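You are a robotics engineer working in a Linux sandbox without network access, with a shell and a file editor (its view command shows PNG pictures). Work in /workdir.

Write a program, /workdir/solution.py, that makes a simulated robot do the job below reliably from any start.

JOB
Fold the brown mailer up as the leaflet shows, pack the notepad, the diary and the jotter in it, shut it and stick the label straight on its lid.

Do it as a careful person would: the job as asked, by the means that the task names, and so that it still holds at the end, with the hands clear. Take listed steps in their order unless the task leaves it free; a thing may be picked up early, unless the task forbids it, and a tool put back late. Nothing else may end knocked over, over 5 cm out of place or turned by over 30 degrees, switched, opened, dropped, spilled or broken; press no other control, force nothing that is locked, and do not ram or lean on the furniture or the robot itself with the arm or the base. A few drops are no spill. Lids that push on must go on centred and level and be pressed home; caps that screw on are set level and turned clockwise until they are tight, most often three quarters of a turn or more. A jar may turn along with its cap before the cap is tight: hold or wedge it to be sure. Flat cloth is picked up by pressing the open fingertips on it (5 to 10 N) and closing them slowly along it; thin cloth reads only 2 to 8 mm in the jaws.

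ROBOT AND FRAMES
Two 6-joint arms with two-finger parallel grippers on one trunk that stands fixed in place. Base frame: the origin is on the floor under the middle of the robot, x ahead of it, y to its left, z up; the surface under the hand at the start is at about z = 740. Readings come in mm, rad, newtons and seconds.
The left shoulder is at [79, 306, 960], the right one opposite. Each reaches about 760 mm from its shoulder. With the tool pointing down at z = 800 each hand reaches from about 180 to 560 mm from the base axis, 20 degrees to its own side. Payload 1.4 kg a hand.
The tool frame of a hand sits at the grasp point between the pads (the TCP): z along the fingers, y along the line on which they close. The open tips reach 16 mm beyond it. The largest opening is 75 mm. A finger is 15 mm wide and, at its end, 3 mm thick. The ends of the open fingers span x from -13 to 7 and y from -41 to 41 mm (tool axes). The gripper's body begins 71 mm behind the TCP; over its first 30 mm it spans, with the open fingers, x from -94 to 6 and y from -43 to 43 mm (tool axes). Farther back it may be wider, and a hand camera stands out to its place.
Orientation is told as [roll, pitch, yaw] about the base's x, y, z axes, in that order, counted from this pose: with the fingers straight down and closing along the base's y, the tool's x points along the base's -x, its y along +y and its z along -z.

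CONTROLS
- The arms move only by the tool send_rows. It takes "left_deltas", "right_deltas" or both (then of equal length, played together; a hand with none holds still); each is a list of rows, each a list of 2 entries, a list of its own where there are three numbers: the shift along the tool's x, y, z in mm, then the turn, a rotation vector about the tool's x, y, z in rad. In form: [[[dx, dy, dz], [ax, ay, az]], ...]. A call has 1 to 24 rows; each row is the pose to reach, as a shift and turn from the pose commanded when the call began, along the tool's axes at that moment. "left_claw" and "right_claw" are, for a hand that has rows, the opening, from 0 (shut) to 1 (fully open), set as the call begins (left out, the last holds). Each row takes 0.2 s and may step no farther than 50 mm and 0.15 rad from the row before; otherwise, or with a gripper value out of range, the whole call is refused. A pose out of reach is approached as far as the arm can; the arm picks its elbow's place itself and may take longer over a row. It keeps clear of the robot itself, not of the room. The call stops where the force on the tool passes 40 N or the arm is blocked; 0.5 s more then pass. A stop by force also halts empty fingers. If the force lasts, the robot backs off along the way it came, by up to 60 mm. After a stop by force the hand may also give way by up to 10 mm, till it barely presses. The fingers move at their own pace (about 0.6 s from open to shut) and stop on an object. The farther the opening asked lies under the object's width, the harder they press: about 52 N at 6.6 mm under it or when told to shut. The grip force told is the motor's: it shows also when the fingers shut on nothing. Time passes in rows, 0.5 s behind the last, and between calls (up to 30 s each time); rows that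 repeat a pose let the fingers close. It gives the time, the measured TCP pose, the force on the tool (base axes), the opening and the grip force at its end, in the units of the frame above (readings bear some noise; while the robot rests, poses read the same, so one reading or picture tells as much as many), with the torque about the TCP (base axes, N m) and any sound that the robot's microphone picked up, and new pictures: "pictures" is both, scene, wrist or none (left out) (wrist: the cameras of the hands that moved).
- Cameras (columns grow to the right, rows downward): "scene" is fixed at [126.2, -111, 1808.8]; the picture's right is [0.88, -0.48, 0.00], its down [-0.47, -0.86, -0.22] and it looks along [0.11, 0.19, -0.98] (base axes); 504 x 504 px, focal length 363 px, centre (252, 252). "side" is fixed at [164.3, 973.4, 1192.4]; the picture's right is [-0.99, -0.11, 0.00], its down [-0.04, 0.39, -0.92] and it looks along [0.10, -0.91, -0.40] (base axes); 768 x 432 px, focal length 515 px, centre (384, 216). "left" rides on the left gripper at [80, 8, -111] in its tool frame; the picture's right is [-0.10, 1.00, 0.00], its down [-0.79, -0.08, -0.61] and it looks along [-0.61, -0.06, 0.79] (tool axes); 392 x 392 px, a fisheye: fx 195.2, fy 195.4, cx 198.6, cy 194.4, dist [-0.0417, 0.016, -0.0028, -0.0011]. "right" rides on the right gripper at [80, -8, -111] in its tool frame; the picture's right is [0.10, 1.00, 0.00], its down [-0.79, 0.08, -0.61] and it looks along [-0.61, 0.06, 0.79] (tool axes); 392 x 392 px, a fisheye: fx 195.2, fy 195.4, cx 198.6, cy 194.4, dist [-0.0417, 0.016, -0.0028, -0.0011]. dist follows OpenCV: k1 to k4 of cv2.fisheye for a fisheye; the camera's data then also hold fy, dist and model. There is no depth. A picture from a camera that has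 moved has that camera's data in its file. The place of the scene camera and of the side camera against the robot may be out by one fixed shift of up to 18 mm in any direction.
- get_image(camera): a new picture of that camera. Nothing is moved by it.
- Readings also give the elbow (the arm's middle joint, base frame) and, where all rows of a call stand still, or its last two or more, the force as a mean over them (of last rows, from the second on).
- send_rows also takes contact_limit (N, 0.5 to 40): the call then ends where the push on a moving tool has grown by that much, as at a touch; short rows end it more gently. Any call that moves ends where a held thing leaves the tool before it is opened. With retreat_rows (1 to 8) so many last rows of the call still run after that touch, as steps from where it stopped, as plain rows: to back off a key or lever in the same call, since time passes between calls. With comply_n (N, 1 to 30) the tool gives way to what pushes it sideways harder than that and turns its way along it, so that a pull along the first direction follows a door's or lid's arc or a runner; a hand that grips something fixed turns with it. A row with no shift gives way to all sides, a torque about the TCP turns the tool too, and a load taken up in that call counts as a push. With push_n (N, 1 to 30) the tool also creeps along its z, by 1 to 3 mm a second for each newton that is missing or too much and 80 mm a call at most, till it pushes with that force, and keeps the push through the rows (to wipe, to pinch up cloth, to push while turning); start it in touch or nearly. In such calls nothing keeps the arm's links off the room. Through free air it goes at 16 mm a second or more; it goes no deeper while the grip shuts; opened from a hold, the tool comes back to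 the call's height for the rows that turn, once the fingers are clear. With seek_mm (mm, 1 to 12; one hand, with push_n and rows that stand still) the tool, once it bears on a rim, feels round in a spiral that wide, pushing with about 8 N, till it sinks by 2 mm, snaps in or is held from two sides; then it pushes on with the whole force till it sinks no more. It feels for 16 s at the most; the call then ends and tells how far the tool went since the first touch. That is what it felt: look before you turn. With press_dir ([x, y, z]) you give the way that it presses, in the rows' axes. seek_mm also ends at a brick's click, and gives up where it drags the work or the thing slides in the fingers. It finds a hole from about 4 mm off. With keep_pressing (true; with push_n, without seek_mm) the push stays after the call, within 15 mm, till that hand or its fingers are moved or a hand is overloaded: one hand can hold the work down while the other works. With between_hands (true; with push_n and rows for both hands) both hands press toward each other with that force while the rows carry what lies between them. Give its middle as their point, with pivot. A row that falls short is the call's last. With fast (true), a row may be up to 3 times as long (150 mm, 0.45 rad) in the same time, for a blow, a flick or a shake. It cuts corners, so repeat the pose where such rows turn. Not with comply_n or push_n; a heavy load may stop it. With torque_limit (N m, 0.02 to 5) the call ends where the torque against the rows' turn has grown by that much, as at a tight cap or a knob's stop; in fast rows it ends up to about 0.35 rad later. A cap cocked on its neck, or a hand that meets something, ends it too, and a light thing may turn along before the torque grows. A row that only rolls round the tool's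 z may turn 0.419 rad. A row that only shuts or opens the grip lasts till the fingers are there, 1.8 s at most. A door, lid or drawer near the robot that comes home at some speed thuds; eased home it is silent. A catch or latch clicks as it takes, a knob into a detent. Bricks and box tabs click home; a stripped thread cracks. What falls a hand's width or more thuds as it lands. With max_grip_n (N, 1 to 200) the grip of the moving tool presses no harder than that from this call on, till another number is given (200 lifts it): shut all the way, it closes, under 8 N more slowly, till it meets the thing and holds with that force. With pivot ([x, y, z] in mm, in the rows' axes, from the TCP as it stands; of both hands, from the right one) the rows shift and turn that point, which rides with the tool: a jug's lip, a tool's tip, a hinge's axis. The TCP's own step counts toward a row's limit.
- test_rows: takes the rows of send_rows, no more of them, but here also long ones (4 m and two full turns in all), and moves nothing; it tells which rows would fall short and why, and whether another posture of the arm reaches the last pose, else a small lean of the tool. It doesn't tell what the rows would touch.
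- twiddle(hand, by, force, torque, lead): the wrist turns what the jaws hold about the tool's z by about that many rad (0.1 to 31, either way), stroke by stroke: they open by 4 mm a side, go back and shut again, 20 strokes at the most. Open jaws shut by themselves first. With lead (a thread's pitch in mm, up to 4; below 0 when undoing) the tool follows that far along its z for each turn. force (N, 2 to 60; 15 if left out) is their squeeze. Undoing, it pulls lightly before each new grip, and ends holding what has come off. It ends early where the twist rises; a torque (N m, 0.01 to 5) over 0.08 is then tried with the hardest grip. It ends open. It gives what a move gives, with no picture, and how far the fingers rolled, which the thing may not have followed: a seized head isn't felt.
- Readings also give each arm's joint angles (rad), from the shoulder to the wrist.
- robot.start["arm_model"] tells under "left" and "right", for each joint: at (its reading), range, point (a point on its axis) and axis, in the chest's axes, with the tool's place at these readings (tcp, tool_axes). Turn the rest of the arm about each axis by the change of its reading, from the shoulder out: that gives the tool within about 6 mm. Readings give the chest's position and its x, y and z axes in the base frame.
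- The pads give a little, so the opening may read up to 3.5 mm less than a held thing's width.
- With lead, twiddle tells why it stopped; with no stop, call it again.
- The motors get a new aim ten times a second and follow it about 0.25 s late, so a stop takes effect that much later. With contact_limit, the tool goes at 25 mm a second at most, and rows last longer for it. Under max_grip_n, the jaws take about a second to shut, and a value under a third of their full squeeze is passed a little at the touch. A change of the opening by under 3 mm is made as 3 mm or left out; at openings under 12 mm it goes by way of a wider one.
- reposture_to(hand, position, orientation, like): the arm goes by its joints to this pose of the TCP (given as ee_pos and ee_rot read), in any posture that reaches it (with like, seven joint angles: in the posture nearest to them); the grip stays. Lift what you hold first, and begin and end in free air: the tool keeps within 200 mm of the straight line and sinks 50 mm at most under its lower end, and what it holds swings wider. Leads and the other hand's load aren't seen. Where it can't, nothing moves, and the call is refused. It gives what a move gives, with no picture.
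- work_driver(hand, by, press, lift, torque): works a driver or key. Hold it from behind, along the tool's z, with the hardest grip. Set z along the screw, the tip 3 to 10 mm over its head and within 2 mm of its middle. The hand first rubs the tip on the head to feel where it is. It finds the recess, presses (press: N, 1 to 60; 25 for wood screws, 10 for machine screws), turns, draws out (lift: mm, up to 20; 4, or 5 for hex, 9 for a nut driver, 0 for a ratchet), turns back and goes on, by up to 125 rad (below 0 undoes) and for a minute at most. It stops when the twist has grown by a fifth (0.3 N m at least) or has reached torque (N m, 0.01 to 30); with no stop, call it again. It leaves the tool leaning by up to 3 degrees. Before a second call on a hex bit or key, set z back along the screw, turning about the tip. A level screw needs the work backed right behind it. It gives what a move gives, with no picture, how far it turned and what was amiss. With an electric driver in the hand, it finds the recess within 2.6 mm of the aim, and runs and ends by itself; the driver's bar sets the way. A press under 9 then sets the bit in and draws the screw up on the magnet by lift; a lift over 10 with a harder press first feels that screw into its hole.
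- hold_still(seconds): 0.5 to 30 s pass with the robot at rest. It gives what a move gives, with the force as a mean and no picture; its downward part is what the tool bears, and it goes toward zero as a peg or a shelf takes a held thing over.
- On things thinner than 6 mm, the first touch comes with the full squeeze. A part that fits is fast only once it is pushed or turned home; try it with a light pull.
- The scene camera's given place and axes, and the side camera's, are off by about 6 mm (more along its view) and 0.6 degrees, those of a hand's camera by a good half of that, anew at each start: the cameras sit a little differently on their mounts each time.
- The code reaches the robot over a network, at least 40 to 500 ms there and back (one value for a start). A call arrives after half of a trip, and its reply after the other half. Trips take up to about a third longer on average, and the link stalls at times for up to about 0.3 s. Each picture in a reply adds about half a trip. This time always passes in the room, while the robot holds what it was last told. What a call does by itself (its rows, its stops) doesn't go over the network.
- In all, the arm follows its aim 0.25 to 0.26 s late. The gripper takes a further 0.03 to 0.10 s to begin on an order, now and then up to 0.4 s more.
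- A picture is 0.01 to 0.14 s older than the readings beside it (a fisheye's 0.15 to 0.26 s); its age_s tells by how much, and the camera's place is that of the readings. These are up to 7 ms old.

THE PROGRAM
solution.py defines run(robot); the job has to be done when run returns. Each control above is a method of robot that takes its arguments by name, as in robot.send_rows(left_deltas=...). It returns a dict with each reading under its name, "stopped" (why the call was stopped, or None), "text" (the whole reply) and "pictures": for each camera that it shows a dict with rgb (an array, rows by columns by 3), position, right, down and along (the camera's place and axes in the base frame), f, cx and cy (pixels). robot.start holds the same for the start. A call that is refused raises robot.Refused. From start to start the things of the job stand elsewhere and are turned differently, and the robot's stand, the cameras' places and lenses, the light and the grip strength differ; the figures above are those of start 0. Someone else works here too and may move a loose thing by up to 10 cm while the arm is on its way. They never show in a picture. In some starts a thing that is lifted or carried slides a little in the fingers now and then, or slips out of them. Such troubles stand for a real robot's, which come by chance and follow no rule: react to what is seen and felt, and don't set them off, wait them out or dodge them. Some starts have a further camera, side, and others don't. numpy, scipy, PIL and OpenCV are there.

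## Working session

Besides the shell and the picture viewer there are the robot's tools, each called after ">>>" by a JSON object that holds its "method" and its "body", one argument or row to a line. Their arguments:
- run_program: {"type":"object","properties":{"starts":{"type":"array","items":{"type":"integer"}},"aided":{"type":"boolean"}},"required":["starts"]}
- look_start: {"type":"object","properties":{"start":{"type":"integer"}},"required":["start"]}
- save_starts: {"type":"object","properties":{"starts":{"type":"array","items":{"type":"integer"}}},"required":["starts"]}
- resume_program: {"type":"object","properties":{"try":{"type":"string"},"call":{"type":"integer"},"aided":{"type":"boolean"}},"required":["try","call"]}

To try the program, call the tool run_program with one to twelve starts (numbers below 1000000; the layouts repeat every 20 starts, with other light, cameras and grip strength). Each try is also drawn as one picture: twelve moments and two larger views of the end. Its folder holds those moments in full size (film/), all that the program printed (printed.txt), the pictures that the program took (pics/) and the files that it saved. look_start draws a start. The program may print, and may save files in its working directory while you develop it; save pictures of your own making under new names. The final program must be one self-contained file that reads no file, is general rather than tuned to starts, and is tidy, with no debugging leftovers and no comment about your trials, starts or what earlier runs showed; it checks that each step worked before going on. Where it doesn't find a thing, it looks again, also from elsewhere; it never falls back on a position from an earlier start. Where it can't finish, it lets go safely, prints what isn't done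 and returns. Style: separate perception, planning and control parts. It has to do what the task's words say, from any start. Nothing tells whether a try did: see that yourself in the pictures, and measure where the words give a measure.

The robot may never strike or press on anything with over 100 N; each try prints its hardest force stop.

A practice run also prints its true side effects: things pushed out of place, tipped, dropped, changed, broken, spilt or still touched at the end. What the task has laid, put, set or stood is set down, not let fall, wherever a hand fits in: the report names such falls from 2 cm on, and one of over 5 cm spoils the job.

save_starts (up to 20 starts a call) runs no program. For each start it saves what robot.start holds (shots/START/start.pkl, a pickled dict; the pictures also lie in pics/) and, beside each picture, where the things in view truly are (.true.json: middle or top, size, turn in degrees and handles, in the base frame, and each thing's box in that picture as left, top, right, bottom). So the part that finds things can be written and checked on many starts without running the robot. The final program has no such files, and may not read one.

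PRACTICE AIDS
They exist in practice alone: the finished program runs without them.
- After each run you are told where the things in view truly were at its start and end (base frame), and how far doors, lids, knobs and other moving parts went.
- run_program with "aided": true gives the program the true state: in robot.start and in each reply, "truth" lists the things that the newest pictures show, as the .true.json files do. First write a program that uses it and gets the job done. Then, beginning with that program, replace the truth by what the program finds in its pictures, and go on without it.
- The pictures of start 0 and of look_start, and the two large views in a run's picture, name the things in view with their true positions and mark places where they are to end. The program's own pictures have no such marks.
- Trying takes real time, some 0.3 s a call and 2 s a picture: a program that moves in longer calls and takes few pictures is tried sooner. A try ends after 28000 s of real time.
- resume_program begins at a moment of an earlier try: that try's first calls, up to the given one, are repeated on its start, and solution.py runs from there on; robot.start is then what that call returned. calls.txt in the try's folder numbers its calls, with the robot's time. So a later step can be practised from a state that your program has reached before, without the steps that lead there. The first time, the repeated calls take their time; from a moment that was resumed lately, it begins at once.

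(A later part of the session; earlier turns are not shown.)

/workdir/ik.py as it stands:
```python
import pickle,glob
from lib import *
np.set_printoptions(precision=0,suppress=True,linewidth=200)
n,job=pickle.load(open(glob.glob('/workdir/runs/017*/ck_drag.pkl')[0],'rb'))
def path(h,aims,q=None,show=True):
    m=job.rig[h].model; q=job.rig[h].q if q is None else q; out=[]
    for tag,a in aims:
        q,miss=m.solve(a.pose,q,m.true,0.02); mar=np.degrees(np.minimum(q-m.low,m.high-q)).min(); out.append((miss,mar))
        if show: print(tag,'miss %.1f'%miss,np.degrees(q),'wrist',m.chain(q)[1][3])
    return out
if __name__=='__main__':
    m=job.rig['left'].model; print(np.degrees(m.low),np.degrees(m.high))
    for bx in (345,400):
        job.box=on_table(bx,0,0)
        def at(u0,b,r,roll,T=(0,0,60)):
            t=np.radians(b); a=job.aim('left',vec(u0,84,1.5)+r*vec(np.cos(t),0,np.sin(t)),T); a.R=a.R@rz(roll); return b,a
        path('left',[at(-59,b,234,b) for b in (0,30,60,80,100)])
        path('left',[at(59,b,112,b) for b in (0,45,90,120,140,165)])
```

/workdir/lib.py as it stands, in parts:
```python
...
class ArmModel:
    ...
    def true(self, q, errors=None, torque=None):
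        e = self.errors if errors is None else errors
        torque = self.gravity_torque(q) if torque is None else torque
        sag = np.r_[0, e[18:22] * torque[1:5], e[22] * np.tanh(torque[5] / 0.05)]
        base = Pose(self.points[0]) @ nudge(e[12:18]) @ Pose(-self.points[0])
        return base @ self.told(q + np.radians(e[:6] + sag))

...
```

```bash
cd /workdir; cat src/e_control.py src/g_job.py
```

```text
# =============================================================================
# Control
# =============================================================================

class Failed(Exception):
    """A step did not work."""


class Blocked(Failed):
    """A move was stopped or fell short."""


class Arm:
    """One arm's state: what was read last, what is aimed at and what was commanded for it."""

    def __init__(self, start, hand):
        self.hand = hand
        self.model = ArmModel(start, hand)
        self.q = self.model.at.copy()
        self.read(start)
        self.restart()

    def read(self, reply):
        h = self.hand
        R = Rotation.from_euler("xyz", reply[f"{h}_ee_rot"]).as_matrix() @ TOOL_DOWN
        self.reading = Pose(reply[f"{h}_ee_pos"], R)
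        self.q = self.model.solve(self.reading, np.array(reply[f"{h}_joint angles"])[JOINTS])[0]
        self.width = reply[f"{h}_width"]
        self.force = np.array(reply[f"{h}_ft_force"], float)

    def restart(self):
        """Take the arm's present place as its aim and its command."""
        self.command = self.reading
        self.aim_q, self.slack = self.q.copy(), np.zeros(6)
        self.aim = Aim(self.tip(), self.pose.R)

    @property
    def pose(self):
        return self.model.true(self.q)

    def tip(self, point=TIP):
        return self.pose(point)

    def commands(self, aims):
        """For each aim: the joints it needs, the lead against their friction, and the pose to command."""
        q, slack, out = self.aim_q, self.slack, []
        for aim in aims:
            new, miss = self.model.solve(aim.pose, q, self.model.true, margin=0.02)
            if miss > 3:
                raise Blocked(f"the {self.hand} hand cannot reach {aim.place.round()}")
            slack = np.clip(slack + (new - q) / np.radians(0.2), -1, 1)
            q = new
            joints = q + FRICTION * slack + self.model.give(q, aim)
            out.append((aim, q, slack, self.model.told(np.clip(joints, self.model.low, self.model.high))))
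        return out


class Rig:
    """Both arms, moved by true poses and forces."""

    ROW_TIME, ROW_SHIFT, ROW_TURN, ROWS = 0.2, 48.0, 0.145, 24

    def __init__(self, robot):
        self.robot = robot
        self.arms = {hand: Arm(robot.start, hand) for hand in HANDS}
        self.cameras = set(robot.start["pictures"])
        self.heard = ""

    def __getitem__(self, hand):
        return self.arms[hand]

    def picture(self, camera):
        return Picture(camera, self.robot.get_image(camera=camera)["pictures"][camera])

    def move(self, paths, speed=200.0, claws=None, rest=0, **options):
        """Run the hands together through their lists of aims; claws are openings in mm."""
        paths = {h: p if isinstance(p, list) else [p] for h, p in paths.items()}
        rows = self._rows(paths, speed)
        plan = {h: self[h].commands(aims + aims[-1:] * rest) for h, aims in rows.items()}
        self._send(plan, claws or {}, options)

    def grip(self, hand, opening, rows=3, **options):
        arm = self[hand]
        self._send({hand: [(arm.aim, arm.aim_q, arm.slack, arm.command)] * rows}, {hand: opening}, options)

    def settle(self, hands, tolerance=1.0, tries=3):
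        """Work off what friction has left between hands in free air and their aims."""
        for attempt in range(tries):
            plan = {}
            for arm in (self[h] for h in hands):
                if np.linalg.norm(arm.tip(arm.aim.point) - arm.aim.place) < tolerance:
                    continue
                left = arm.aim_q - arm.q
                ahead = arm.model.solve(arm.command, arm.q)[0] - arm.q
                lead = np.where(np.sign(ahead) == np.sign(left), np.abs(ahead), 0.9 * FRICTION)
                lead = np.clip(lead, 0.7 * FRICTION, 2.0 * FRICTION) * np.sign(left)
                lead = np.where(np.abs(left) > np.radians(0.07), lead, 0.0)
                plan[arm.hand] = [(arm.aim, arm.aim_q, np.clip(lead / FRICTION, -1, 1),
                                   arm.model.told(arm.aim_q + lead))] * 2
            if not plan:
                return
            self._send(plan, {}, {})

    def _rows(self, paths, speed):
        rows = {h: [] for h in paths}
        now = {h: self[h].aim for h in paths}
        for leg in range(max(map(len, paths.values()))):
            goals = {h: path[min(leg, len(path) - 1)] for h, path in paths.items()}
            count = 1
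            for h, goal in goals.items():
                shift, turn = Pose(now[h].pose(goal.point), now[h].R).gap(Pose(goal.place, goal.R))
                count = max(count, shift / min(speed * self.ROW_TIME, 40.0), turn / 0.12,
                            np.linalg.norm(goal.force - now[h].force) / 3.0)
            count = int(np.ceil(count))
            for h, goal in goals.items():
                rows[h] += [now[h].toward(goal, (i + 1) / count) for i in range(count)]
            now = goals
        return rows

    def _split_long_rows(self, plan):
        last = {h: self[h].command for h in plan}
        out = {h: [] for h in plan}
        for row in zip(*plan.values()):
            row = dict(zip(plan, row))
            gaps = np.array([last[h].gap(row[h][3]) for h in plan])
            count = max(1, int(np.ceil((gaps / (self.ROW_SHIFT, self.ROW_TURN)).max())))
            for h in plan:
                out[h] += [row[h][:3] + (last[h].toward(row[h][3], (i + 1) / count),) for i in range(count)]
                last[h] = row[h][3]
        return out

    def _send(self, plan, claws, options):
        plan = self._split_long_rows(plan)
        self.heard = ""
        for first in range(0, len(next(iter(plan.values()))), self.ROWS):
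            call = dict(options)
            for h, rows in plan.items():
                steps = [self[h].command.inv() @ row[3] for row in rows[first:first + self.ROWS]]
                call[f"{h}_deltas"] = [[s.p.tolist(), rotvec(s.R).tolist()] for s in steps]
                if h in claws:
                    call[f"{h}_claw"] = float(np.clip(claws[h] / FULL_OPENING, 0, 1))
            reply = self.robot.send_rows(**call)
            self.heard += reply["text"]
            for arm in self.arms.values():
                arm.read(reply)
            if reply["stopped"] or "out of reach" in reply["text"]:
                for h in plan:
                    self[h].restart()
                raise Blocked(reply["stopped"] or re.search(r".*out of reach.*", reply["text"]).group())
            for h, rows in plan.items():
                arm = self[h]
                arm.aim, arm.aim_q, arm.slack, arm.command = rows[first:first + self.ROWS][-1]


# =============================================================================
# The job
# =============================================================================

OUTER_PAD = TIP + (0, FULL_OPENING / 2, 0)


class Job:
    def __init__(self, robot):
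        self.rig = Rig(robot)
        self.calibration = None
        self.box = None
        self.folds = {}

    def aim(self, hand, place, turn=(0, 0, 0), force=(0, 0, 0), point=TIP, torque=(0, 0, 0), frame=None):
        """An aim in the mailer's frame, told for the left hand and mirrored for the right.

        turn: the yaw, then how far the fingers swing forward and inward.
        """
        s = SIDE[hand]
        mirror = vec(1, s, 1)
        frame = frame or self.box
        return Aim(frame(mirror * place), frame.R @ hand_axes(s * turn[0], turn[1], -s * turn[2]),
                   self.box.R @ (mirror * force), mirror * point, self.box.R @ (s * mirror * torque))

    def here(self, hand):
        arm = self.rig[hand]
        return self.box.inv()(arm.tip(arm.aim.point)) * (1, SIDE[hand], 1)

    def survey(self):
        rig = self.rig
        self.box = on_table(340, 0, 0)
        rig.move({h: self.aim(h, (-20, 340, 200)) for h in HANDS})
        blank = find_blank([rig.picture(c) for c in ("scene", "left", "right")])
        self.calibration = Calibration({h: rig[h].model for h in HANDS}, blank)
        for camera in rig.cameras - set(HANDS):
            self.calibration.add(rig.picture(camera))
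        self.box = on_table(340, 0.6 * blank.p[1], 0)
        for view in (((0, 150, 130), (0, 0, 0)), ((-20, 130, 110), (-70, 0, 35)), ((70, 130, 110), (-25, 25, 20)),
                     ((10, 130, 100), (30, 0, 40)), ((-30, 190, 110), (-50, -10, 5)), ((30, 100, 100), (0, 10, 15))):
            rig.move({h: self.aim(h, *view) for h in HANDS}, rest=1, claws=dict.fromkeys(HANDS, 0))
            for hand in HANDS:
                self.calibration.add(rig.picture(hand))
        self.box = self.calibration.mailer
        for view in (((20, 110, 25), (-45, 15, 25)), ((0, 90, 20), (0, 0, 10))):
            rig.move({h: self.aim(h, *view) for h in HANDS}, rest=1)
            for hand in HANDS:
                self.calibration.add(rig.picture(hand))
        self.box = self.calibration.mailer

    def touch(self, spots):
        """Set fingertips down gently; spots maps a hand to (place, turn, point)."""
        for rise, speed in ((9, 100), (-3, 15)):
            self.rig.move({h: self.aim(h, vec(*place) + (0, 0, rise), turn, point=point)
                           for h, (place, turn, point) in spots.items()}, speed=speed, rest=int(rise < 0))

    def press(self, hands, newtons):
        rig = self.rig
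        rig.move({h: Aim(rig[h].tip(rig[h].aim.point), rig[h].aim.R, (0, 0, -newtons), rig[h].aim.point)
                  for h in hands})

    def lift_off(self, hands, rise=30):
        aims = {h: self.rig[h].aim for h in hands}
        self.rig.move({h: [a.shifted(0, (0, 0, 0)), a.shifted((0, 0, rise), (0, 0, 0))] for h, a in aims.items()})

    def drag(self, goal):
        rig = self.rig
        self.touch({h: ((0, 90, CARD), (0, 0, 10), TIP) for h in HANDS})
        self.press(HANDS, 6)
        paths = {}
        for h in HANDS:
            aim = rig[h].aim
            local = self.box.inv()(aim.place)
            places = [self.box.toward(goal, s)(local) for s in np.linspace(0, 1, 6)]
            paths[h] = [Aim(b, aim.R, aim.force + 2.0 * unit(b - a)) for a, b in zip(places, places[1:])]
        rig.move(paths, speed=60, rest=1)
        self.lift_off(HANDS, 60)
        self.box = goal

    def relocate(self, cameras):
        pictures = [self.rig.picture(c) for c in cameras]
        poses = [self.calibration.camera(p) for p in pictures]
        box = self.box
        state = lambda x: (poses, box @ Pose((x[0], x[1], 0), rz(x[2])), self.folds)
        x, _, matched, drawn = fit_edges(pictures, state, (15, 15, 6), [24, 16, 10, 6, 3, 2, 2])
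        self.box = state(x)[1]
        return matched, drawn

    def hold(self, hand, place, turn, newtons=24):
        self.touch({hand: (place, turn, TIP)})
        self.press([hand], newtons)

    def braced(self, hand, aims, share=0.8):
        """The working hand's aims, and the other hand's, which holds the blank against them."""
        holder = self.rig[OTHER[hand]].aim
        return {hand: aims,
                OTHER[hand]: [holder.shifted(0, (*(-share * a.force[:2]), holder.force[2])) for a in aims]}

    def pry(self, hand, edge, out, radius, turn, point, preload, resist, angle):
        """Lift a flap off the table by the friction of one fingertip pushed against its edge."""
        rig, edge, out, up = self.rig, vec(*edge), vec(*out), vec(0, 0, 1)
        self.touch({hand: (edge + 6 * out, turn, point)})
        start = self.here(hand)
        start += out * ((edge - start) @ out - 2)
        rig.move(self.braced(hand, [self.aim(hand, start, turn, -f * out - 3.5 * up, point) for f in (5, 5, preload)]),
                 speed=10, rest=1)
        crease = self.here(hand) - radius * out
        aims = []
        for rise in np.r_[0, 0, np.cumsum(np.minimum(np.linspace(0.8, 5, 40), 3.0))]:
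            a = min(rise / radius, np.radians(angle))
            radial, tangent = np.cos(a) * out + np.sin(a) * up, np.cos(a) * up - np.sin(a) * out
            aims.append(self.aim(hand, crease + radius * radial, turn,
                                 -preload * radial + resist * min(rise / 6, 1) * tangent, point))
            if a >= np.radians(angle):
                break
        rig.move(self.braced(hand, aims))
        slipped = (self.here(hand) - crease) @ radial < radius - 8
        rig.move(self.braced(hand, [aims[-1].shifted(0, (0, 0, 0)),
                                    self.aim(hand, crease + (radius + 18) * radial, turn, point=point)]), speed=100)
        return not slipped

    def tipped(self, tilt):
        """The mailer's pose when its floor is raised by tilt about the back crease."""
        return self.box @ Pose((59, 0, 0), ry(tilt)) @ Pose((-59, 0, 0))

    def wall(self, name, angle=None, tilt=0.0):
        """The frame in which the front or back wall, at this crease angle, stands upright."""
        angle = self.folds[name] if angle is None else angle
        return self.tipped(tilt) @ panel_poses({name: angle})[name] @ panel_poses({name: 90})[name].inv()

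    def on_lid(self, hand, angle, radius, v, turn, moment=0.0, inward=0.0, gap=1.5, point=TIP):
        """A fingertip on the lid's outer face while the back wall stands at this angle."""
        radial, tangent = ry(-angle)[:, 0], ry(-angle)[:, 2]
        return self.aim(hand, vec(59, v, CARD / 2) + radius * radial - gap * tangent, turn,
                        moment / radius * tangent - inward * radial, point)

    def raise_back_wall(self, hand):
        rig, holder = self.rig, OTHER[hand]
        flat, held = (0, 0, 60), (-90, 25, 25)
        rig.move({hand: self.aim(hand, (185, 165, 40), flat, point=OUTER_PAD),
                  holder: self.aim(holder, (-42, 0, 50), held)}, claws={hand: FULL_OPENING, holder: 0})
        self.hold(holder, (-42, 0, CARD), held, 22)
        rig.move({hand: [self.aim(hand, place, flat, point=OUTER_PAD) for place in ((185, 160, 6), (185, 135, 5))]},
                 speed=50)
        rig.move(self.braced(hand, [self.aim(hand, (185, v, 5), flat, force, OUTER_PAD) for v, force in (
            (115, (0, -2, 1)), (98, (0, -2.5, 1.5)), (82, (0, -2.5, 1.5)))]), speed=30, rest=1)
        sweep = []
        for angle, radius, moment, v in ((8, 125, 250, 82), (15, 123, 400, 82), (30, 120, 420, 82), (45, 118, 420, 82),
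                                         (60, 116, 420, 82), (75, 116, 420, 82), (90, 116, 400, 82), (107, 116, 380, 82),
                                         (90, 120, 200, 82), (70, 124, 50, 82), (50, 128, 0, 82), (42, 128, 0, 175)):
            sweep.append(self.on_lid(hand, angle, radius, v, flat, moment, point=OUTER_PAD))
            sweep[-1].R = sweep[-1].R @ rz(SIDE[hand] * min(angle, 90))
        rig.move(self.braced(hand, sweep), speed=100, rest=1)

    def overfold_back_wall(self, hand):
        rig, holder, anchor = self.rig, OTHER[hand], (48, 0, 0)
        rig.move({hand: [self.aim(hand, (100, 230, 130), (0, 0, 55)), self.on_lid(hand, 42, 92, 180, (0, 0, 65))],
                  holder: [self.aim(holder, (-45, 200, 110), (0, 5, 10)), self.aim(holder, (-15, 200, 40), anchor)]},
                 claws={hand: 0, holder: 70})
        self.hold(holder, (-15, 200, CARD), anchor, 28)

        def on(angle, moment=0.0):
            turn = (np.interp(angle, (70, 170), (0, -60)), 0, np.interp(angle, (70, 170), (65, 35)))
            return self.on_lid(hand, angle, 92, 72, turn, moment, gap=4)

        def reached():
            u, _, z = self.here(hand) - (59, 0, CARD / 2)
            return np.degrees(np.arctan2(z, u) + 4 / np.hypot(u, z))

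        rig.move(self.braced(hand, [on(*step) for step in ((42,), (55, 50), (70, 150), (85, 280), (100, 400),
                                                           (115, 470), (130, 540))]), speed=100, rest=1)
        for moment in (680, 800, 900, 1000, 1100):
            self.note(f"{moment}_{reached():.0f}")
            if reached() > 149:
                break
            rig.move(self.braced(hand, [on(reached() + 4, moment)]), rest=1)
        back = [on(*step) for step in ((140, 350), (125, 230), (110, 130), (95, 30), (80,), (70,))]
        rig.move(self.braced(hand, back + [self.by(hand, back[-1], (0, 110, 10))]), speed=80)
        self.note("back")

    def tip_back(self, hand):
        rig, turn = self.rig, (-90, 25, 35)
        self.lift_off([OTHER[hand]], 60)
        rig.move({hand: [self.aim(hand, (60, 200, 160), (-45, 10, 45)), self.aim(hand, (0, 170, 175), turn),
                         self.aim(hand, (10, 60, 175), turn)],
                  OTHER[hand]: self.aim(OTHER[hand], (-50, 260, 170), (-90, 20, 15))})
        rig.move({hand: [self.on_lid(hand, angle, 175, 60, turn, gap=-4) for angle in (85, 68, 50, 35, 22)]},
                 speed=120, rest=1)

    def raise_front_wall(self, hand, goal):
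        rig, other, turn, grip = self.rig, OTHER[hand], (-90, 0, 20), (-59, 60, 34)
        self.locate()
        tilt = self.tilt
        rig.move({hand: self.aim(hand, (-59, 70, 85), turn, frame=self.wall("front", 0, tilt))}, claws={hand: 45})
        rig.move({hand: self.aim(hand, grip, turn, frame=self.wall("front", 0, tilt))}, speed=80, rest=1)
        rig.grip(hand, 0, 8, max_grip_n=30)
        self.note("pinched")
        aim = rig[other].aim
        rig.move({other: [aim.shifted(self.box.R @ (0, 60 * SIDE[other], 40)),
                          self.aim(other, (60, 250, 150), (-60, 10, 40))]})
        steps = [(tilt * (1 - share), 100 * share) for share in (0.2, 0.5, 0.8, 1.0)]
        rig.move({hand: [self.aim(hand, grip, turn, (0, 0, -7), frame=self.wall("front", angle, rise))
                         for rise, angle in steps]}, speed=80, rest=1)
        self.note("folded")
        self.locate()
        start, aims = self.box, []
        grip = self.here(hand)
        for share in (0, 0.5, 1):
            self.box = start.toward(goal, share)
            aims.append(self.aim(hand, (-59, grip[1], grip[2] + 2), turn))
        rig.move({hand: aims + [self.aim(hand, (-59, grip[1], grip[2]), turn, (0, 0, -3))]}, speed=80, rest=1)
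        self.locate()

    def on_front_wall(self, hand, angle, force=(0, 0, 0), rise=0.0, tilt=0.0, at=(36, 34)):
        return self.aim(hand, (-59, at[0], at[1] + rise), (-90, 0, 42), force, frame=self.wall("front", angle, tilt))

    def overfold_front_wall(self, hand):
        """Press the front wall nearly flat, so that it springs back to upright."""
        rig, holder, held, turn = self.rig, OTHER[hand], (-90, 0, 42), (0, 0, 25)

        def on(angle, moment=0.0, gap=2.0):
            radial, tangent = ry(angle)[:, 0] * -1, ry(angle)[:, 2]
            return self.aim(hand, vec(-59, 20, CARD / 2) + 47 * radial - gap * tangent, turn,
                            moment / 47 * (tangent - 0.3 * radial))

        rig.move({holder: [self.aim(holder, (20, 120, 110), held), self.aim(holder, (25, 55, 50), held)]},
                 claws={holder: 0})
        self.hold(holder, (25, 55, CARD), held, 22)
        rig.move({hand: rig[hand].aim.shifted(0, (0, 0, 0))}, claws={hand: 40}, rest=3)
        rig.move({hand: [rig[hand].aim.shifted((0, 0, 60)), self.aim(hand, (-125, 40, 90), turn),
                         self.aim(hand, (-120, 20, 42), turn)]}, claws={hand: 0})
        rig.move(self.braced(hand, [on(*step) for step in (
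            (60, 0, 20), (75, 200, 14), (90, 400, 12), (110, 450, 9), (130, 500, 5), (145, 750), (157, 1050),
            (164, 1300))]), speed=80, rest=2)
        self.note("flat")
        rig.move(self.braced(hand, [on(*step) for step in ((160, 600), (145, 400, 3), (125, 250, 5), (105, 80, 10),
                                                           (90, 0, 25), (90, 0, 45))]), speed=80)
        self.note("front")

    def on_back_ear(self, hand, wall, ear=90.0, force=(0, 0, 0), rise=0.0, lift=0.0):
        """A pinch on the back wall's ear, from above."""
        frame = self.wall("back", wall) @ Pose((59, 105 * SIDE[hand], 0), rz(SIDE[hand] * (ear - 90)))
        aim = self.aim(hand, vec(-36, 0, 24) + rise * vec(-0.5, 0, 1), (0, 42, 0), force, frame=frame)
        return aim.shifted((0, 0, lift))

    def take_back_ear(self, hand):
        rig, wall, ear = self.rig, self.folds["back"], self.folds[f"{hand} back ear"]
        rig.move({hand: self.on_back_ear(hand, wall, ear, rise=55)}, claws={hand: 36})
        rig.move({hand: self.on_back_ear(hand, wall, ear)}, speed=80, rest=1)
        self.note("astride")
        rig.grip(hand, 0, 7, max_grip_n=60)
        rig.move(self.braced(hand, [self.on_back_ear(hand, angle, 88, force) for angle, force in (
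            (70, (0, 0, -1)), (82, (0, 0, -3)), (92, (0, 0, -5)), (92, (0, 0, -20)))]), speed=80, rest=1)
        self.note("upright")

    def take_front_wall(self, hand):
        rig, angle = self.rig, self.folds["front"]
        rig.move({hand: [self.aim(hand, (-40, 130, 130), (-45, 10, 35)), self.on_front_wall(hand, angle, rise=50)]},
                 claws={hand: 30})
        rig.move({hand: self.on_front_wall(hand, angle)}, speed=80, rest=1)
        rig.grip(hand, 0, 7, max_grip_n=45)
        rig.move({hand: [self.on_front_wall(hand, angle, (0, 0, -8)), self.on_front_wall(hand, 90, (0, 0, -8))]}, rest=1)

    def on_ear(self, hand, name, angle, push=0.0):
        """A fingertip on the outer face of the ear of the front or back wall."""
        s, t = (1 if name == "back" else -1), np.radians(angle)
        radial, tangent = vec(-s * np.sin(t), np.cos(t), 0), vec(-s * np.cos(t), -np.sin(t), 0)
        lean = self.box.inv() @ self.wall(name)
        gap = np.interp(angle, (0, 90, 150), (5, 2, 5))
        yaw = np.interp(angle, (0, 20, 45, 70), (30, 45, 62, 75)) if name == "back" else \
            np.interp(angle, (45, 120), (75, 62))
        return self.aim(hand, lean(vec(59 * s, 105, 32) + 39 * radial - gap * tangent), (yaw, 0, 38),
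                        push * lean.R @ tangent)

    def by(self, hand, aim, d, force=None):
        """An aim shifted along the mailer's axes, told for the left hand and mirrored for the right."""
        return aim.shifted(self.box.R @ (vec(1, SIDE[hand], 1) * d), force)

    def fold_ear(self, hand, name):
        rig = self.rig
        sweep = [self.on_ear(hand, name, *step) for step in (
            (0, 0), (20, 0.7), (45, 1), (70, 1.2), (95, 1.3), (120, 1.3), (140, 1.3), (156, 1.3))]
        approach = ((20, 26, 70), (20, 20, 10), (20, 0, 0)) if name == "back" else ((-14, 0, 70), (-14, 0, 0))
        rig.move({hand: [self.by(hand, sweep[0], d) for d in approach]}, claws={hand: 0})
        rig.move({hand: sweep}, speed=100, rest=1)
        self.note("ear")
        back = [a.shifted(0, (0, 0, 0)) for a in sweep[-2:3:-1]]
        rig.move({hand: back + [self.by(hand, back[-1], (0, 50, 70))]})

    def lay_on_back(self, hand, goal):
        """Roll the mailer over its back crease until the lid lies on the table, and drag it to the goal."""
        rig = self.rig
        grip = self.here(hand)

        def held(tilt, angle, rise=0.0, force=(0, 0, 0)):
            return self.aim(hand, (-59, grip[1], grip[2] + rise), (-90, 0, 42), force, frame=self.wall("front", angle, tilt))

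        rig.move({hand: [held(tilt, angle) for tilt, angle in ((0, 90), (15, 72), (35, 60), (58, 52))]}, speed=100)
        start, aims = self.box, []
        for share in (0.5, 1.0):
            self.box = start.toward(goal, share)
            aims.append(held(58, 52).shifted((0, 0, 4)))
        rig.move({hand: aims + [held(58, 52)]}, speed=100, rest=1)
        rig.grip(hand, 30, 4)
        rig.move({hand: [held(58, 52, 50), held(58, 52, 50).shifted(self.box.R @ (30, 90 * SIDE[hand], 0))]})

    @property
    def lying(self):
        """The frame of the mailer on its back: its origin is on the table under the upright floor."""
        return self.box @ Pose((59 + CARD / 2, 0, 0))

    def square_up(self, hand):
        """Push the floor upright and the front wall level, and keep pressing on it."""
        rig, anchor, turn = self.rig, OTHER[hand], (-90, 10, 42)

        def on_top(tilt, angle, gap=0.0, force=(0, 0, 0)):
            place = self.box.inv()(self.wall("front", angle, tilt)((-62 - gap, 0, 46))) + (0, -18, CARD / 2)
            return self.aim(hand, place, turn, force)

        first = on_top(self.tilt, self.folds["front"], 18)
        rig.move({anchor: self.aim(anchor, (175, 125, 50), (0, 10, 20)), hand: [first.shifted((0, 0, 40)), first]},
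                 claws={hand: 0, anchor: 0})
        self.hold(anchor, (175, 125, CARD), (0, 10, 20), 14)
        self.note("anchored")
        rig.move({hand: [on_top(self.tilt, self.folds["front"], 0), on_top(68, 72, 0, (2.5, 0, -2)),
                         on_top(77, 83, 0, (2, 0, -5)), on_top(84, 91, 0, (0, 0, -13))]}, speed=60, rest=1)
        self.note("square")
        self.lift_off([anchor], 60)
        self.note("pressed")

    def on_side(self, hand, angles, radius, u, turn, moment=0.0, drag=0.0, gap=4.5, point=TIP, tilt=0.0):
        """A fingertip on the inner wall's outer face, at the angles of the side's three creases."""
        place = vec(u, 108.2, CARD / 2)
        for angle, length in zip(np.cumsum(angles), (58.1, 6.9, radius)):
            radial, tangent = rx(angle)[:, 1], rx(angle)[:, 2]
            place = place + length * radial
        force = moment / (radius + (65 if angles[1] < 10 else 7)) * (tangent + drag * radial)
        frame = self.box.inv() @ self.tipped(tilt)
        return self.aim(hand, frame(place - gap * tangent), turn, frame.R @ force, point)

    def raise_side(self, hand):
        """Swing the side flap up once, so that it stays half raised and keeps the ears in."""
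        rig, holder, low = self.rig, OTHER[hand], (0, 8, 48)
        at = self.here(holder)[1:]
        rig.move({holder: self.on_front_wall(holder, 90, at=at)})
        rig.move({hand: [self.aim(hand, (-30, 260, 90), low), self.aim(hand, (-30, 250, 28), low)],
                  holder: self.on_front_wall(holder, 62, tilt=28, at=at)}, speed=120, rest=1)
        self.note("lifted")
        rig.move({hand: self.aim(hand, (-30, 206, 27), low)}, speed=80, rest=1)
        sweep = [self.on_side(hand, (angle, 0, 0), 36, u, turn, moment) for angle, u, turn, moment in (
            (17, -28, low, 200), (35, -22, low, 220), (60, -15, (0, 12, 44), 260), (90, -10, (0, 20, 30), 350))]
        rig.move({hand: sweep[0].shifted(0, (0, 0, 0)), holder: self.on_front_wall(holder, 82, rise=-1, at=at)},
                 speed=80, rest=1)
        rig.move({hand: sweep[0], holder: self.on_front_wall(holder, 82, (0, 0, -14), at=at)}, rest=1)
        self.note("under")
        rig.move(self.braced(hand, sweep), speed=100, rest=1)
        self.note("raised")
        back = [a.shifted(0, (0, 0, 0)) for a in sweep[:0:-1]]
        rig.move(self.braced(hand, back + [self.aim(hand, (-22, 250, 75), low), self.aim(hand, (-22, 250, 150), low)]))
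        rig.move({holder: self.on_front_wall(holder, 90, (0, 0, -8), at=at)})

    def roll_lying(self, hand):
        rig, finger = self.rig, TIP - (0, 22, 0)

        def on(angles, turn, moment=0.0, drag=0.0, gap=4.5, u=14):
            return self.on_side(hand, angles, 24, u, turn, moment, drag, gap, finger, 90)

        rest = self.folds[f"{hand} outer"]
        first = on((rest, 0, 0), (40, 15, 18), gap=16)
        rig.move({hand: [self.aim(hand, (120, 200, 190), (20, 10, 15)), first.shifted((0, 0, 100)), first]},
                 claws={hand: 44})
        self.note("behind")
        rig.move(self.braced(hand, [on((rest, 0, 0), (40, 15, 18)), on((70, 3, 3), (22, 5, 22), 150),
                                    on((90, 8, 6), (5, -5, 22), 280)]), speed=80, rest=1)
        self.note("swung")
        holder = OTHER[hand]
        top = self.here(holder)
        rig.move({holder: self.aim(holder, (106.5, top[1], 119.5), (-90, 10, 42), (0, 0, -24))}, rest=1)
        self.note("pressed")
        for step in (((90, 35, 12), (10, -8, 16), 230, 0.2), ((90, 65, 14), (15, -11, 9), 260, 0.4),
                     ((90, 90, 18), (15, -14, 3), 280, 0.5), ((90, 92, 48), (10, -20, 0), 280, 0.5)):
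            rig.move(self.braced(hand, [on(*step)]), speed=40, rest=1)
            self.note("roll")

    def note(self, tag):
        pass
```

```bash
cd /workdir; cat harness.py; cat solution.py; cat clr.py; cat t22.py
```

```text
import sys,pickle,glob,cv2,os,time,numpy as np
import lib
from lib import *
class Rec:
    """dev wrapper: counts calls, logs, keeps pictures with truth"""
    def __init__(s,robot,n=0,verbose=True):
        s.rb=robot; s.start=robot.start; s.Refused=robot.Refused; s.n=n; s.T={}; s.job=None; s.verbose=verbose; s.tag=''
    def _do(s,name,kw):
        if s.job is not None and name!='get_image':
            os.makedirs('ck',exist_ok=True); s.job.rig.robot=None; pickle.dump((s.n,s.job),open(f'ck/{s.n}.pkl','wb')); s.job.rig.robot=s
        r=getattr(s.rb,name)(**kw); s.n+=1; s.last=r
        for c,p in (r.get('pictures') or {}).items():
            cv2.imwrite(f'pics/p{s.n:03d}{s.tag}_{c}.png',p['rgb'][...,::-1])
            pickle.dump(dict(pic=p,truth=r.get('truth'),box=getattr(s.job,'box',None),folds=dict(getattr(s.job,'folds',{}))),open(f'pics/p{s.n:03d}_{c}.pkl','wb'))
        if r.get('pictures'):
            for t in r.get('truth') or []: s.T[t['name']]=dict(t,n=s.n)
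        if name=='send_rows':
            ex=[l for l in r['text'].split('\n') if l and not l.startswith(('time_s','left_','right_','chest','stops so far')) and 'allow a turn' not in l]
            if ex: print(f'   [{s.n}]',' | '.join(ex)[:260])
        return r
    def __getattr__(s,name): return lambda **kw:s._do(name,kw)
def setup(robot,resume=None,at=None,fresh=()):
    sys.stdout=open('log.txt','w',buffering=1); np.set_printoptions(precision=1,suppress=True,linewidth=200)
    if resume:
        f=f'ck/{resume[1]}' if isinstance(resume[1],int) else f'ck_{resume[1]}'
        n,job=pickle.load(open(glob.glob(f'/workdir/runs/{resume[0]}*/{f}.pkl')[0],'rb')); rec=Rec(robot,at or n); job.rig.robot=rec
        for h in fresh: job.rig[h].read(robot.start); job.rig[h].restart()
        off=np.linalg.norm(np.array(robot.start['left_ee_pos'])-job.rig['left'].reading.p) if 'left_ee_pos' in robot.start else -1
        print('resumed at',n,'off',round(off,1))
    else:
        rec=Rec(robot); job=Job(rec)
    rec.job=job; LAST.append(job)
    return job,rec
def guard(f):
    import traceback
    def run(robot):
        try: f(robot)
        except Exception as e:
            tb=traceback.extract_tb(e.__traceback__); print('EXC',type(e).__name__,str(e)[:200],[(t.name,t.lineno) for t in tb][1:])
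            if LAST:
                try: show(LAST[0],'at exc'); snap(LAST[0],'exc',('side','left','right'))
                except Exception as e2: print(e2)
    return run
LAST=[]
def ck(job,name):
    rec=job.rig.robot; job.rig.robot=None; pickle.dump((rec.n,job),open(f'ck_{name}.pkl','wb')); job.rig.robot=rec; print('CK',name,rec.n)
def show(job,tag='',hands=HANDS):
    o=[]
    for h in hands:
        a=job.rig[h]; B=job.box.inv(); t=B(a.tip(a.aim.point))
        o.append(f"{h[0]} {t} e{t-B(a.aim.place)} r{np.degrees(a.pose.gap(a.aim.pose)[1]):.0f} F{job.box.R.T@a.force} w{a.width:.0f}")
    print(f' [{job.rig.robot.n}] {tag}',' | '.join(o))
SH={'front wall':'front','back wall':'back','lid':'lid'}
for h in HANDS:
    for a,b in (('front ear','front ear'),('back ear','back ear'),('outer wall','outer'),('wall top','top'),('inner wall','inner'),('lid wing','wing')): SH[f'{h} {a}']=f'{h} {b}'
def tfolds(truth): return {SH.get(t['name'][13:],'tuck' if 'now' in t else None):t['now'] for t in truth or [] if 'now' in t}
def brief(f): return ' '.join(f"{n if ' ' not in n else n[0].upper()+''.join(w[0] for w in n.split()[1:])}={a:.0f}" for n,a in sorted(f.items()) if abs(a)>.6)
def snap(job,tag,cams=('side',)):
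    rec=job.rig.robot; rec.tag='_'+tag; T=[]
    for c in cams: T+=rec.get_image(camera=c).get('truth') or []
    rec.tag=''; m=[t for t in T if t['name']=='brown mailer']
    print(f'  TRUE[{rec.n}] {tag}',(m[-1]['centre'],m[-1]['yaw']+90,m[-1]['tilt']) if m else '',brief(tfolds(T)))
    if m: rec.box=on_table(*m[-1]['centre'][:2],m[-1]['yaw']+90)
    return tfolds(T)
CEN={'back':(88,0),'front':(-87.7,0),'lid':(174.2,0),'tuck':(257,0),'floor':(0,0)}
for h,s in SIDE.items():
    for n,c in (('back ear',(86.7,131)),('front ear',(-86.7,131)),('inner',(0,201.5)),('wing',(175.6,118.5)),('outer',(0,137.4)),('top',(0,169.8))): CEN[f'{h} {n}']=(c[0],s*c[1])
def tstate(T,box,folds):
    """true pose and folds from a truth list; unseen folds are fitted, starting from the given ones"""
    seen=tfolds(T); miss=[n for n in CREASES if n not in seen]; obs={}
    for t in T:
        if 'now' in t: obs[SH.get(t['name'][13:],'tuck')]=t
        if t['name']=='brown mailer': obs['floor']=t
    def st(x): return Pose(box.p+x[:3],rot(x[3:6]*.01)@box.R),dict(seen,**{n:folds.get(n,0)+a for n,a in zip(miss,x[6:])})
    def res(x):
        B,f=st(x); P=panel_poses(f); r=[x[6:]*.01]
        for n,t in obs.items():
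            r.append((B@P[n])((*CEN[n],1.5))-t['centre']-vec(0,0,.5))
            if n!='floor': r.append(50*((B@P[n]).R@vec(*PANELS[n][2],0)-t['axis']))
        return np.concatenate(r)
    return st(least_squares(res,np.zeros(6+len(miss))).x)
def see(job,tag,cams=('side','scene'),use=True):
    rec=job.rig.robot; rec.tag='_'+tag; T=[]
    for c in cams: T+=rec.get_image(camera=c).get('truth') or []
    rec.tag=''; B,f=tstate(T,job.box,job.folds); seen=tfolds(T)
    e=Rotation.from_matrix(B.R).as_euler('ZXY',degrees=True)[[0,2,1]]
    print(f'  TRUE[{rec.n}] {tag}',B.p-(0,0,740),'ypr',e,brief(seen),('| ~'+brief({n:a for n,a in f.items() if n not in seen})) if len(seen)<16 else '')
    job.folds=f; rec.B=B
    if use: job.box=on_table(*B.p[:2],B.yaw) if np.abs(e[1:]).max()<4 else job.box
    return B,f
NOTE=dict(cams=('side',),on=True)
def _note(job,tag):
    if NOTE['on']: show(job,tag); keep=dict(job.folds); job.folds=getattr(job,'tf',keep); job.tf=see(job,tag,NOTE['cams'],False)[1]; job.folds=keep
Job.note=_note
def _locate(job,*a,**k):
    job.folds=getattr(job,'tf',job.folds); B,f=see(job,'loc',('side','scene'),False); job.tf=dict(f); v=B.R[:,1]; yaw=np.degrees(np.arctan2(-v[0],v[1]))
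    u=rz(-yaw)@B.R[:,0]; job.tilt=np.degrees(np.arctan2(-u[2],u[0]))
    job.box=on_table(*(B((59,0,1.5))[:2]-rz(yaw)[:2,0]*(59+1.5*np.sin(np.radians(job.tilt)))),yaw)
    if abs(job.tilt)>4: print('     box',job.box.p[:2],round(yaw,1),'tilt',round(job.tilt,1))
Job.locate=_locate
import sys
sys.path.insert(0,'/workdir')
from harness import *
@guard
def run(robot):
    job,rec=setup(robot,('063','ears')); rig=job.rig
    A=job.aim; here=job.here; L,R='left','right'
    on=lambda a,M=0,v=72: job.on_lid(L,a,92,v,(0,0,65),M,gap=4)
    rig.move({L:[A(L,(90,220,120),(20,0,50)),on(52,0,180),on(52)]},claws={L:0})
    rig.move(job.braced(L,[on(66,30),on(80,100),on(93,200),on(80,40),on(68),on(66,0,180)]),speed=80); job.locate(); ck(job,'nudged')
    hand,holder,low=L,R,(0,8,48); self=job
    at = self.here(holder)[1:]
    rig.move({holder: self.on_front_wall(holder, 90, at=at)})
    rig.move({hand: [self.aim(hand, (-30, 260, 90), low), self.aim(hand, (-30, 250, 28), low)],
              holder: self.on_front_wall(holder, 62, tilt=28, at=at)}, speed=120, rest=1)
    rig.move({hand: self.aim(hand, (-30, 206, 27), low)}, speed=80, rest=1)
    sweep = [self.on_side(hand, (angle, 0, 0), r, u, turn, moment) for angle, r,u, turn, moment in (
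        (17, 36,-28, low, 200), (35, 34,-22, low, 220), (60,30, -15, (0, 12, 44), 260), (88,24, -10, (0, 20, 32), 300))]
    rig.move({hand: sweep[0].shifted(0, (0, 0, 0)), holder: self.on_front_wall(holder, 86, rise=-1, at=at)}, speed=80, rest=1)
    rig.move({hand: sweep[0], holder: self.on_front_wall(holder, 90, (0, 0, -22), at=at)}, rest=1)
    rig.move(self.braced(hand, sweep), speed=100, rest=1); show(job); job.locate(); ck(job,'up')
    for ang,turn,M in (((90,25,12),(0,20,25),240),((90,50,14),(0,20,15),260),((90,75,16),(0,20,5),280),((90,90,25),(0,20,0),280),((90,90,50),(0,20,-8),280)):
        rig.move(self.braced(L,[job.on_side(L,ang,24,-10,turn,M,0.3)]),speed=40,rest=1); job.note('roll')
"""offline clearance + reach check"""
from ik import job
from lib import *
np.set_printoptions(precision=0,suppress=True,linewidth=200)
OUT=[(5,16),(-9,16),(-20,0),(-40,-20),(-65,-40),(-94,-55),(-94,-71),(5,-71)]
def grid(poly,step):
    p=np.array(poly,np.float32); e=outline_samples(poly,step)[0]
    g=[(a,b) for a in np.arange(p[:,0].min(),p[:,0].max(),step*2) for b in np.arange(p[:,1].min(),p[:,1].max(),step*2) if cv2.pointPolygonTest(p,(float(a),float(b)),False)>0]
    return np.vstack([e,p]+([g] if g else []))
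FG=grid(OUT,3)
def cyl(a,b,r):
    a,b=np.array(a,float),np.array(b,float); d=unit(b-a); e=unit(np.cross(d,(.3,.5,.81))); f=np.cross(d,e)
    return np.array([a+(b-a)*s+r*(np.cos(t)*e+np.sin(t)*f) for s in np.linspace(0,1,max(2,int(np.linalg.norm(b-a)/8))) for t in np.linspace(0,6.28,20)])
def boxp(x,y,z): return np.array([(a,b,c) for a in np.linspace(*x,12) for b in np.linspace(*y,10) for c in np.linspace(*z,3)])
def parts(h,q,w):
    m=job.rig[h].model; T=m.true(q); t0,pts,ax=m.chain(q); C=T@t0.inv(); o={}
    th=np.interp(FG[:,1],(-71,-62,16),(6,25,3))
    for n,s in (('f+',1),('f-',-1)):
        P=np.vstack([np.c_[FG[:,0],s*(w/2+k*th),FG[:,1]] for k in (0,.5,1)]); o[n]=T(P[P[:,2]<4]); o['tip'+n[1]]=T(P[P[:,2]>=4])
    o['plate']=T(boxp((-94,6),(-43,43),(-88,-71))); o['motor']=T(cyl((-46,0,-88),(-46,0,-190),29))
    o['cam']=T(np.vstack([boxp((68,103),(-18+8*SIDE[h],18+8*SIDE[h]),(-136,-100)),cyl((0,0,-105),(80,0,-120),10)]))
    c=T((-46,0,-164)); a=C.R@ax[4]*SIDE[h]
    o['j5']=cyl(c,c+100*a,28); o['fore']=cyl(C(pts[3]),C(pts[2]),32)
    return o
PG={n:grid(p[3],2.5) for n,p in PANELS.items()}
from scipy.spatial import cKDTree
def world(box,folds):
    P=panel_poses(folds); return {n:cKDTree((box@P[n])(np.c_[g,np.full(len(g),1.5)])) for n,g in PG.items()}
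def ab(n): return n if ' ' not in n else n[0].upper()+''.join(w[0] for w in n.split()[1:])
Q={}
def check(tag,h,aim,w=0,folds={},lim=10,other=None,box=None):
    m=job.rig[h].model; q,miss=m.solve(aim.pose,Q.get(h,job.rig[h].q),m.true,.02)
    if miss>3:
        q2,m2=m.solve(aim.pose,job.rig[h].q,m.true,.02)
        if m2<miss: q,miss=q2,m2
    Q[h]=q; mar=np.degrees(np.minimum(q-m.low,m.high-q)); o=parts(h,q,w); W=world(box or job.box,folds); out=[]
    for n,P in o.items():
        if not n.startswith('tip'):
            d={k:t.query(P,distance_upper_bound=40)[0].min()-1.5 for k,t in W.items()}
            out+=[f'{n}/{ab(k)}:{v:.0f}' for k,v in d.items() if v<lim]
            if P[:,2].min()-740<lim-4: out.append(f'{n}/table:{P[:,2].min()-740:.0f}')
        e=np.linalg.norm(np.maximum(np.c_[P[:,0]-165,P[:,2]-860,800-P[:,2]],0),axis=1).min()
        if e<25: out.append(f'{n}/PLATE:{e:.0f}')
    if other is not None:
        d=cKDTree(np.vstack(list(other.values()))).query(np.vstack(list(o.values())))[0].min()
        if d<60: out.append(f'OTHER:{d:.0f}')
    print(tag,h[0],'MISS %.0f'%miss if miss>1 else '',f'J{mar.argmin()+1}:{mar.min():.0f}',' '.join(out))
    return o
from clr import *
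job.box=on_table(388,9,0); L,R='left','right'
F={'front':92,'left front ear':-43,'right front ear':-43}
o=check('hold',L,job.aim(L,(25,55,3),(-90,0,42)),0,dict(F,back=55))
for wall,ear,rise in ((50,73,55),(50,73,0),(70,88,0),(92,88,0)):
    check(f'{wall} {rise}',R,job.on_back_ear(R,wall,ear,rise=rise),36 if wall==50 else 3,dict(F,back=wall,**{'right back ear':ear}),other=o,lim=14)
```

View /workdir/start0/pics/000_scene.png

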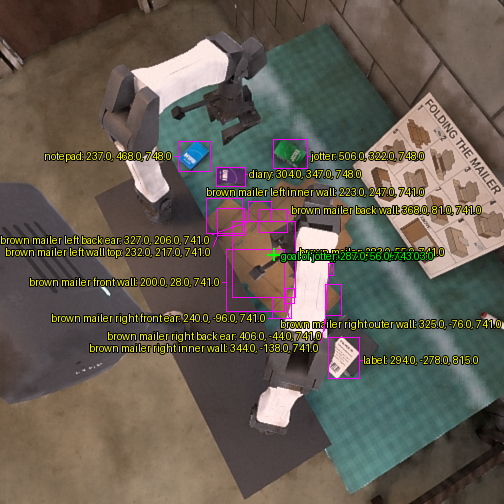

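```bash
cd /workdir; cat runs/064*/log.txt; ls runs/064*; cat runs/064*/printed.txt | tail -30; ls shots/15; python3 -c "
import json,glob
t=json.load(open(glob.glob('shots/15/pics/*scene.true.json')[0]))
for x in t if isinstance(t,list) else t.get('things',t): print(x)
"
```

```text
resumed at 128 off 1.2
  TRUE[132] loc [384.5   9.2   0.6] ypr [-0.7  0.   0. ] back=79 front=89 Lbe=73 Lw=14 Rfe=1 | ~Lfe=88 lid=9 Rbe=-1
CK nudged 132
 [138]  l [-13.  106.9  93.6] e[-3.  -8.9  3.3] r2 F[ 2.6  1.3 -0.9] w0 | r [-53.  -40.7  34.5] e[ 6.  -6.5 -2. ] r2 F[-1.9 -5.9 24.1] w3
  TRUE[140] loc [387.6   2.    0.5] ypr [-2.9 -0.1  0. ] back=71 front=89 Lbe=88 Lfe=89 Li=5 Lo=85 Lt=6 Lw=14 Rfe=1 | ~lid=8 Rbe=-1
CK up 140
 [141] roll l [-18.3  81.8  87.2] e[ -8.3 -12.7  -0.6] r3 F[-3.3  4.5  1.7] w0 | r [-55.  -33.9  35.7] e[ 6.2 -4.6 -0.9] r2 F[-2.9 -8.6 24.7] w3
  TRUE[142] roll [387.7   1.9   0.5] ypr [-2.9 -0.1  0. ] back=71 front=89 Lbe=95 Lfe=90 Li=12 Lo=90 Lt=38 Lw=14 Rfe=1 | ~lid=8 Rbe=-1
 [143] roll l [-18.3  73.4  73.7] e[ -8.3 -10.   -4.9] r2 F[-2.6  5.2  3.5] w0 | r [-54.7 -34.3  35.5] e[ 6.5 -4.9 -1.1] r2 F[-2.7 -7.7 22.8] w3
  TRUE[144] roll [387.7   1.9   0.5] ypr [-2.9 -0.1  0. ] back=71 front=89 Lbe=100 Lfe=90 Li=17 Lo=90 Lt=58 Lw=14 Rfe=1 | ~lid=8 Rbe=-1
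 [145] roll l [-17.4  74.8  57.9] e[-7.4 -2.6 -7.6] r2 F[-3.2  3.7  6. ] w0 | r [-54.9 -35.4  34.5] e[ 6.3 -6.1 -2. ] r2 F[-2.3 -5.4 24.7] w3
  TRUE[146] roll [387.7   2.    0.5] ypr [-2.9 -0.1  0. ] back=71 front=89 Lbe=96 Lfe=90 Li=66 Lo=90 Lt=42 Lw=14 Rfe=1 | ~lid=8 Rbe=-1
 [147] roll l [-16.8  79.3  52.8] e[-6.8  1.6 -0.7] r1 F[-0.8  0.7 11.2] w0 | r [-56.7 -38.   31.8] e[ 4.5 -8.7 -4.8] r2 F[-2.5 -1.7 22.7] w3
  TRUE[148] roll [387.7   2.1   0.5] ypr [-2.9 -0.1  0. ] back=71 front=89 Lbe=94 Lfe=90 Li=86 Lo=90 Lt=33 Lw=14 Rfe=1 | ~lid=8 Rbe=-1
 [149] roll l [-15.4  84.8  50.6] e[-5.4  2.4  6.5] r1 F[-3.6 -1.7 14.4] w0 | r [-56.3 -40.4  29.4] e[  4.9 -11.1  -7.1] r3 F[-1.7 -0.5 22.7] w3
  TRUE[150] roll [387.7   2.1   0.5] ypr [-2.9 -0.1  0. ] back=71 front=89 Lbe=89 Lfe=89 Li=96 Lo=88 Lt=30 Lw=14 Rfe=1 | ~lid=8 Rbe=-1
calls.txt
ck
ck_nudged.pkl
ck_up.pkl
film
film.png
log.txt
pics
printed.txt
solution.py
pics
start.pkl
{'name': 'brown mailer', 'centre': [322.0, -11.0, 741.0], 'size': [216.0, 118.0, 3.0], 'yaw': -82.0, 'tilt': 0, 'foot_top_z': [740.0, 743.0], 'box': [246, 255, 340, 362]}
{'name': 'notepad', 'centre': [342.0, 322.0, 748.0], 'size': [90.0, 56.0, 16.0], 'yaw': -13.0, 'tilt': 0, 'foot_top_z': [740.0, 756.0], 'box': [165, 425, 217, 475]}
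{'name': 'brown mailer inside', 'top': [326.0, -10.0, 743.0], 'size': [172.0, 91.0], 'yaw': -82.0}
{'name': 'diary', 'centre': [472.0, 390.0, 748.0], 'size': [90.0, 56.0, 16.0], 'yaw': 6.0, 'tilt': 0, 'foot_top_z': [740.0, 756.0], 'box': [82, 415, 142, 467]}
{'name': 'jotter', 'centre': [472.0, 270.0, 748.0], 'size': [90.0, 56.0, 16.0], 'yaw': -127.0, 'tilt': 0, 'foot_top_z': [740.0, 756.0]}
{'name': 'label', 'centre': [506.0, -268.0, 815.0], 'size': [62.0, 90.0, 0.0], 'yaw': -88.0, 'tilt': 0, 'foot_top_z': [814.0, 816.0], 'box': [257, 128, 307, 167]}
{'name': 'brown mailer front wall', 'centre': [235.0, -23.0, 741.0], 'moves': 'turns', 'axis': [-0.14, 0.99, 0.0], 'pivot': [264.0, -19.0, 741.0], 'now': 0.0, 'shut_open': [90.0, 0.0], 'box': [303, 267, 366, 373]}
{'name': 'brown mailer left inner wall', 'centre': [295.0, 189.0, 741.0], 'handles': [[292.0, 209.0, 741.0]], 'moves': 'turns', 'axis': [0.99, 0.14, 0.0], 'pivot': [299.0, 161.0, 741.0], 'now': 0.0, 'shut_open': [90.0, 0.0], 'box': [225, 369, 288, 421]}
{'name': 'brown mailer right front ear', 'centre': [254.0, -153.0, 741.0], 'handles': [[261.0, -173.0, 741.0]], 'moves': 'turns', 'axis': [-0.99, -0.14, 0.0], 'pivot': [249.0, -127.0, 741.0], 'now': -0.0, 'shut_open': [90.0, 0.0], 'box': [341, 250, 369, 277]}
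{'name': 'brown mailer right outer wall', 'centre': [341.0, -147.0, 741.0], 'moves': 'turns', 'axis': [-0.99, -0.14, 0.0], 'pivot': [337.0, -118.0, 741.0], 'now': 0.0, 'shut_open': [90.0, 0.0], 'box': [289, 238, 342, 265]}
{'name': 'brown mailer left wall top', 'centre': [299.0, 157.0, 741.0], 'moves': 'turns', 'axis': [0.99, 0.14, 0.0], 'pivot': [300.0, 154.0, 741.0], 'now': 0.0, 'shut_open': [90.0, 0.0], 'box': [234, 366, 289, 393]}
{'name': 'brown mailer left back ear', 'centre': [390.0, 131.0, 741.0], 'handles': [[384.0, 151.0, 741.0]], 'moves': 'turns', 'axis': [0.99, 0.14, 0.0], 'pivot': [396.0, 105.0, 741.0], 'now': 0.0, 'shut_open': [90.0, 0.0], 'box': [215, 325, 245, 360]}
{'name': 'brown mailer left front ear', 'centre': [219.0, 107.0, 741.0], 'handles': [[220.0, 128.0, 741.0]], 'moves': 'turns', 'axis': [0.99, 0.14, 0.0], 'pivot': [220.0, 81.0, 741.0], 'now': -0.0, 'shut_open': [90.0, 0.0], 'box': [295, 361, 330, 396]}
{'name': 'brown mailer back wall', 'centre': [410.0, 1.0, 741.0], 'moves': 'turns', 'axis': [0.14, -0.99, 0.0], 'pivot': [381.0, -3.0, 741.0], 'now': -0.0, 'shut_open': [90.0, 0.0], 'box': [220, 236, 285, 336]}
{'name': 'brown mailer left outer wall', 'centre': [304.0, 125.0, 741.0], 'moves': 'turns', 'axis': [0.99, 0.14, 0.0], 'pivot': [308.0, 96.0, 741.0], 'now': 0.0, 'shut_open': [90.0, 0.0], 'box': [233, 338, 302, 391]}
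{'name': 'brown mailer right wall top', 'centre': [345.0, -179.0, 741.0], 'moves': 'turns', 'axis': [-0.99, -0.14, 0.0], 'pivot': [345.0, -176.0, 741.0], 'now': 0.0, 'shut_open': [90.0, 0.0]}
```

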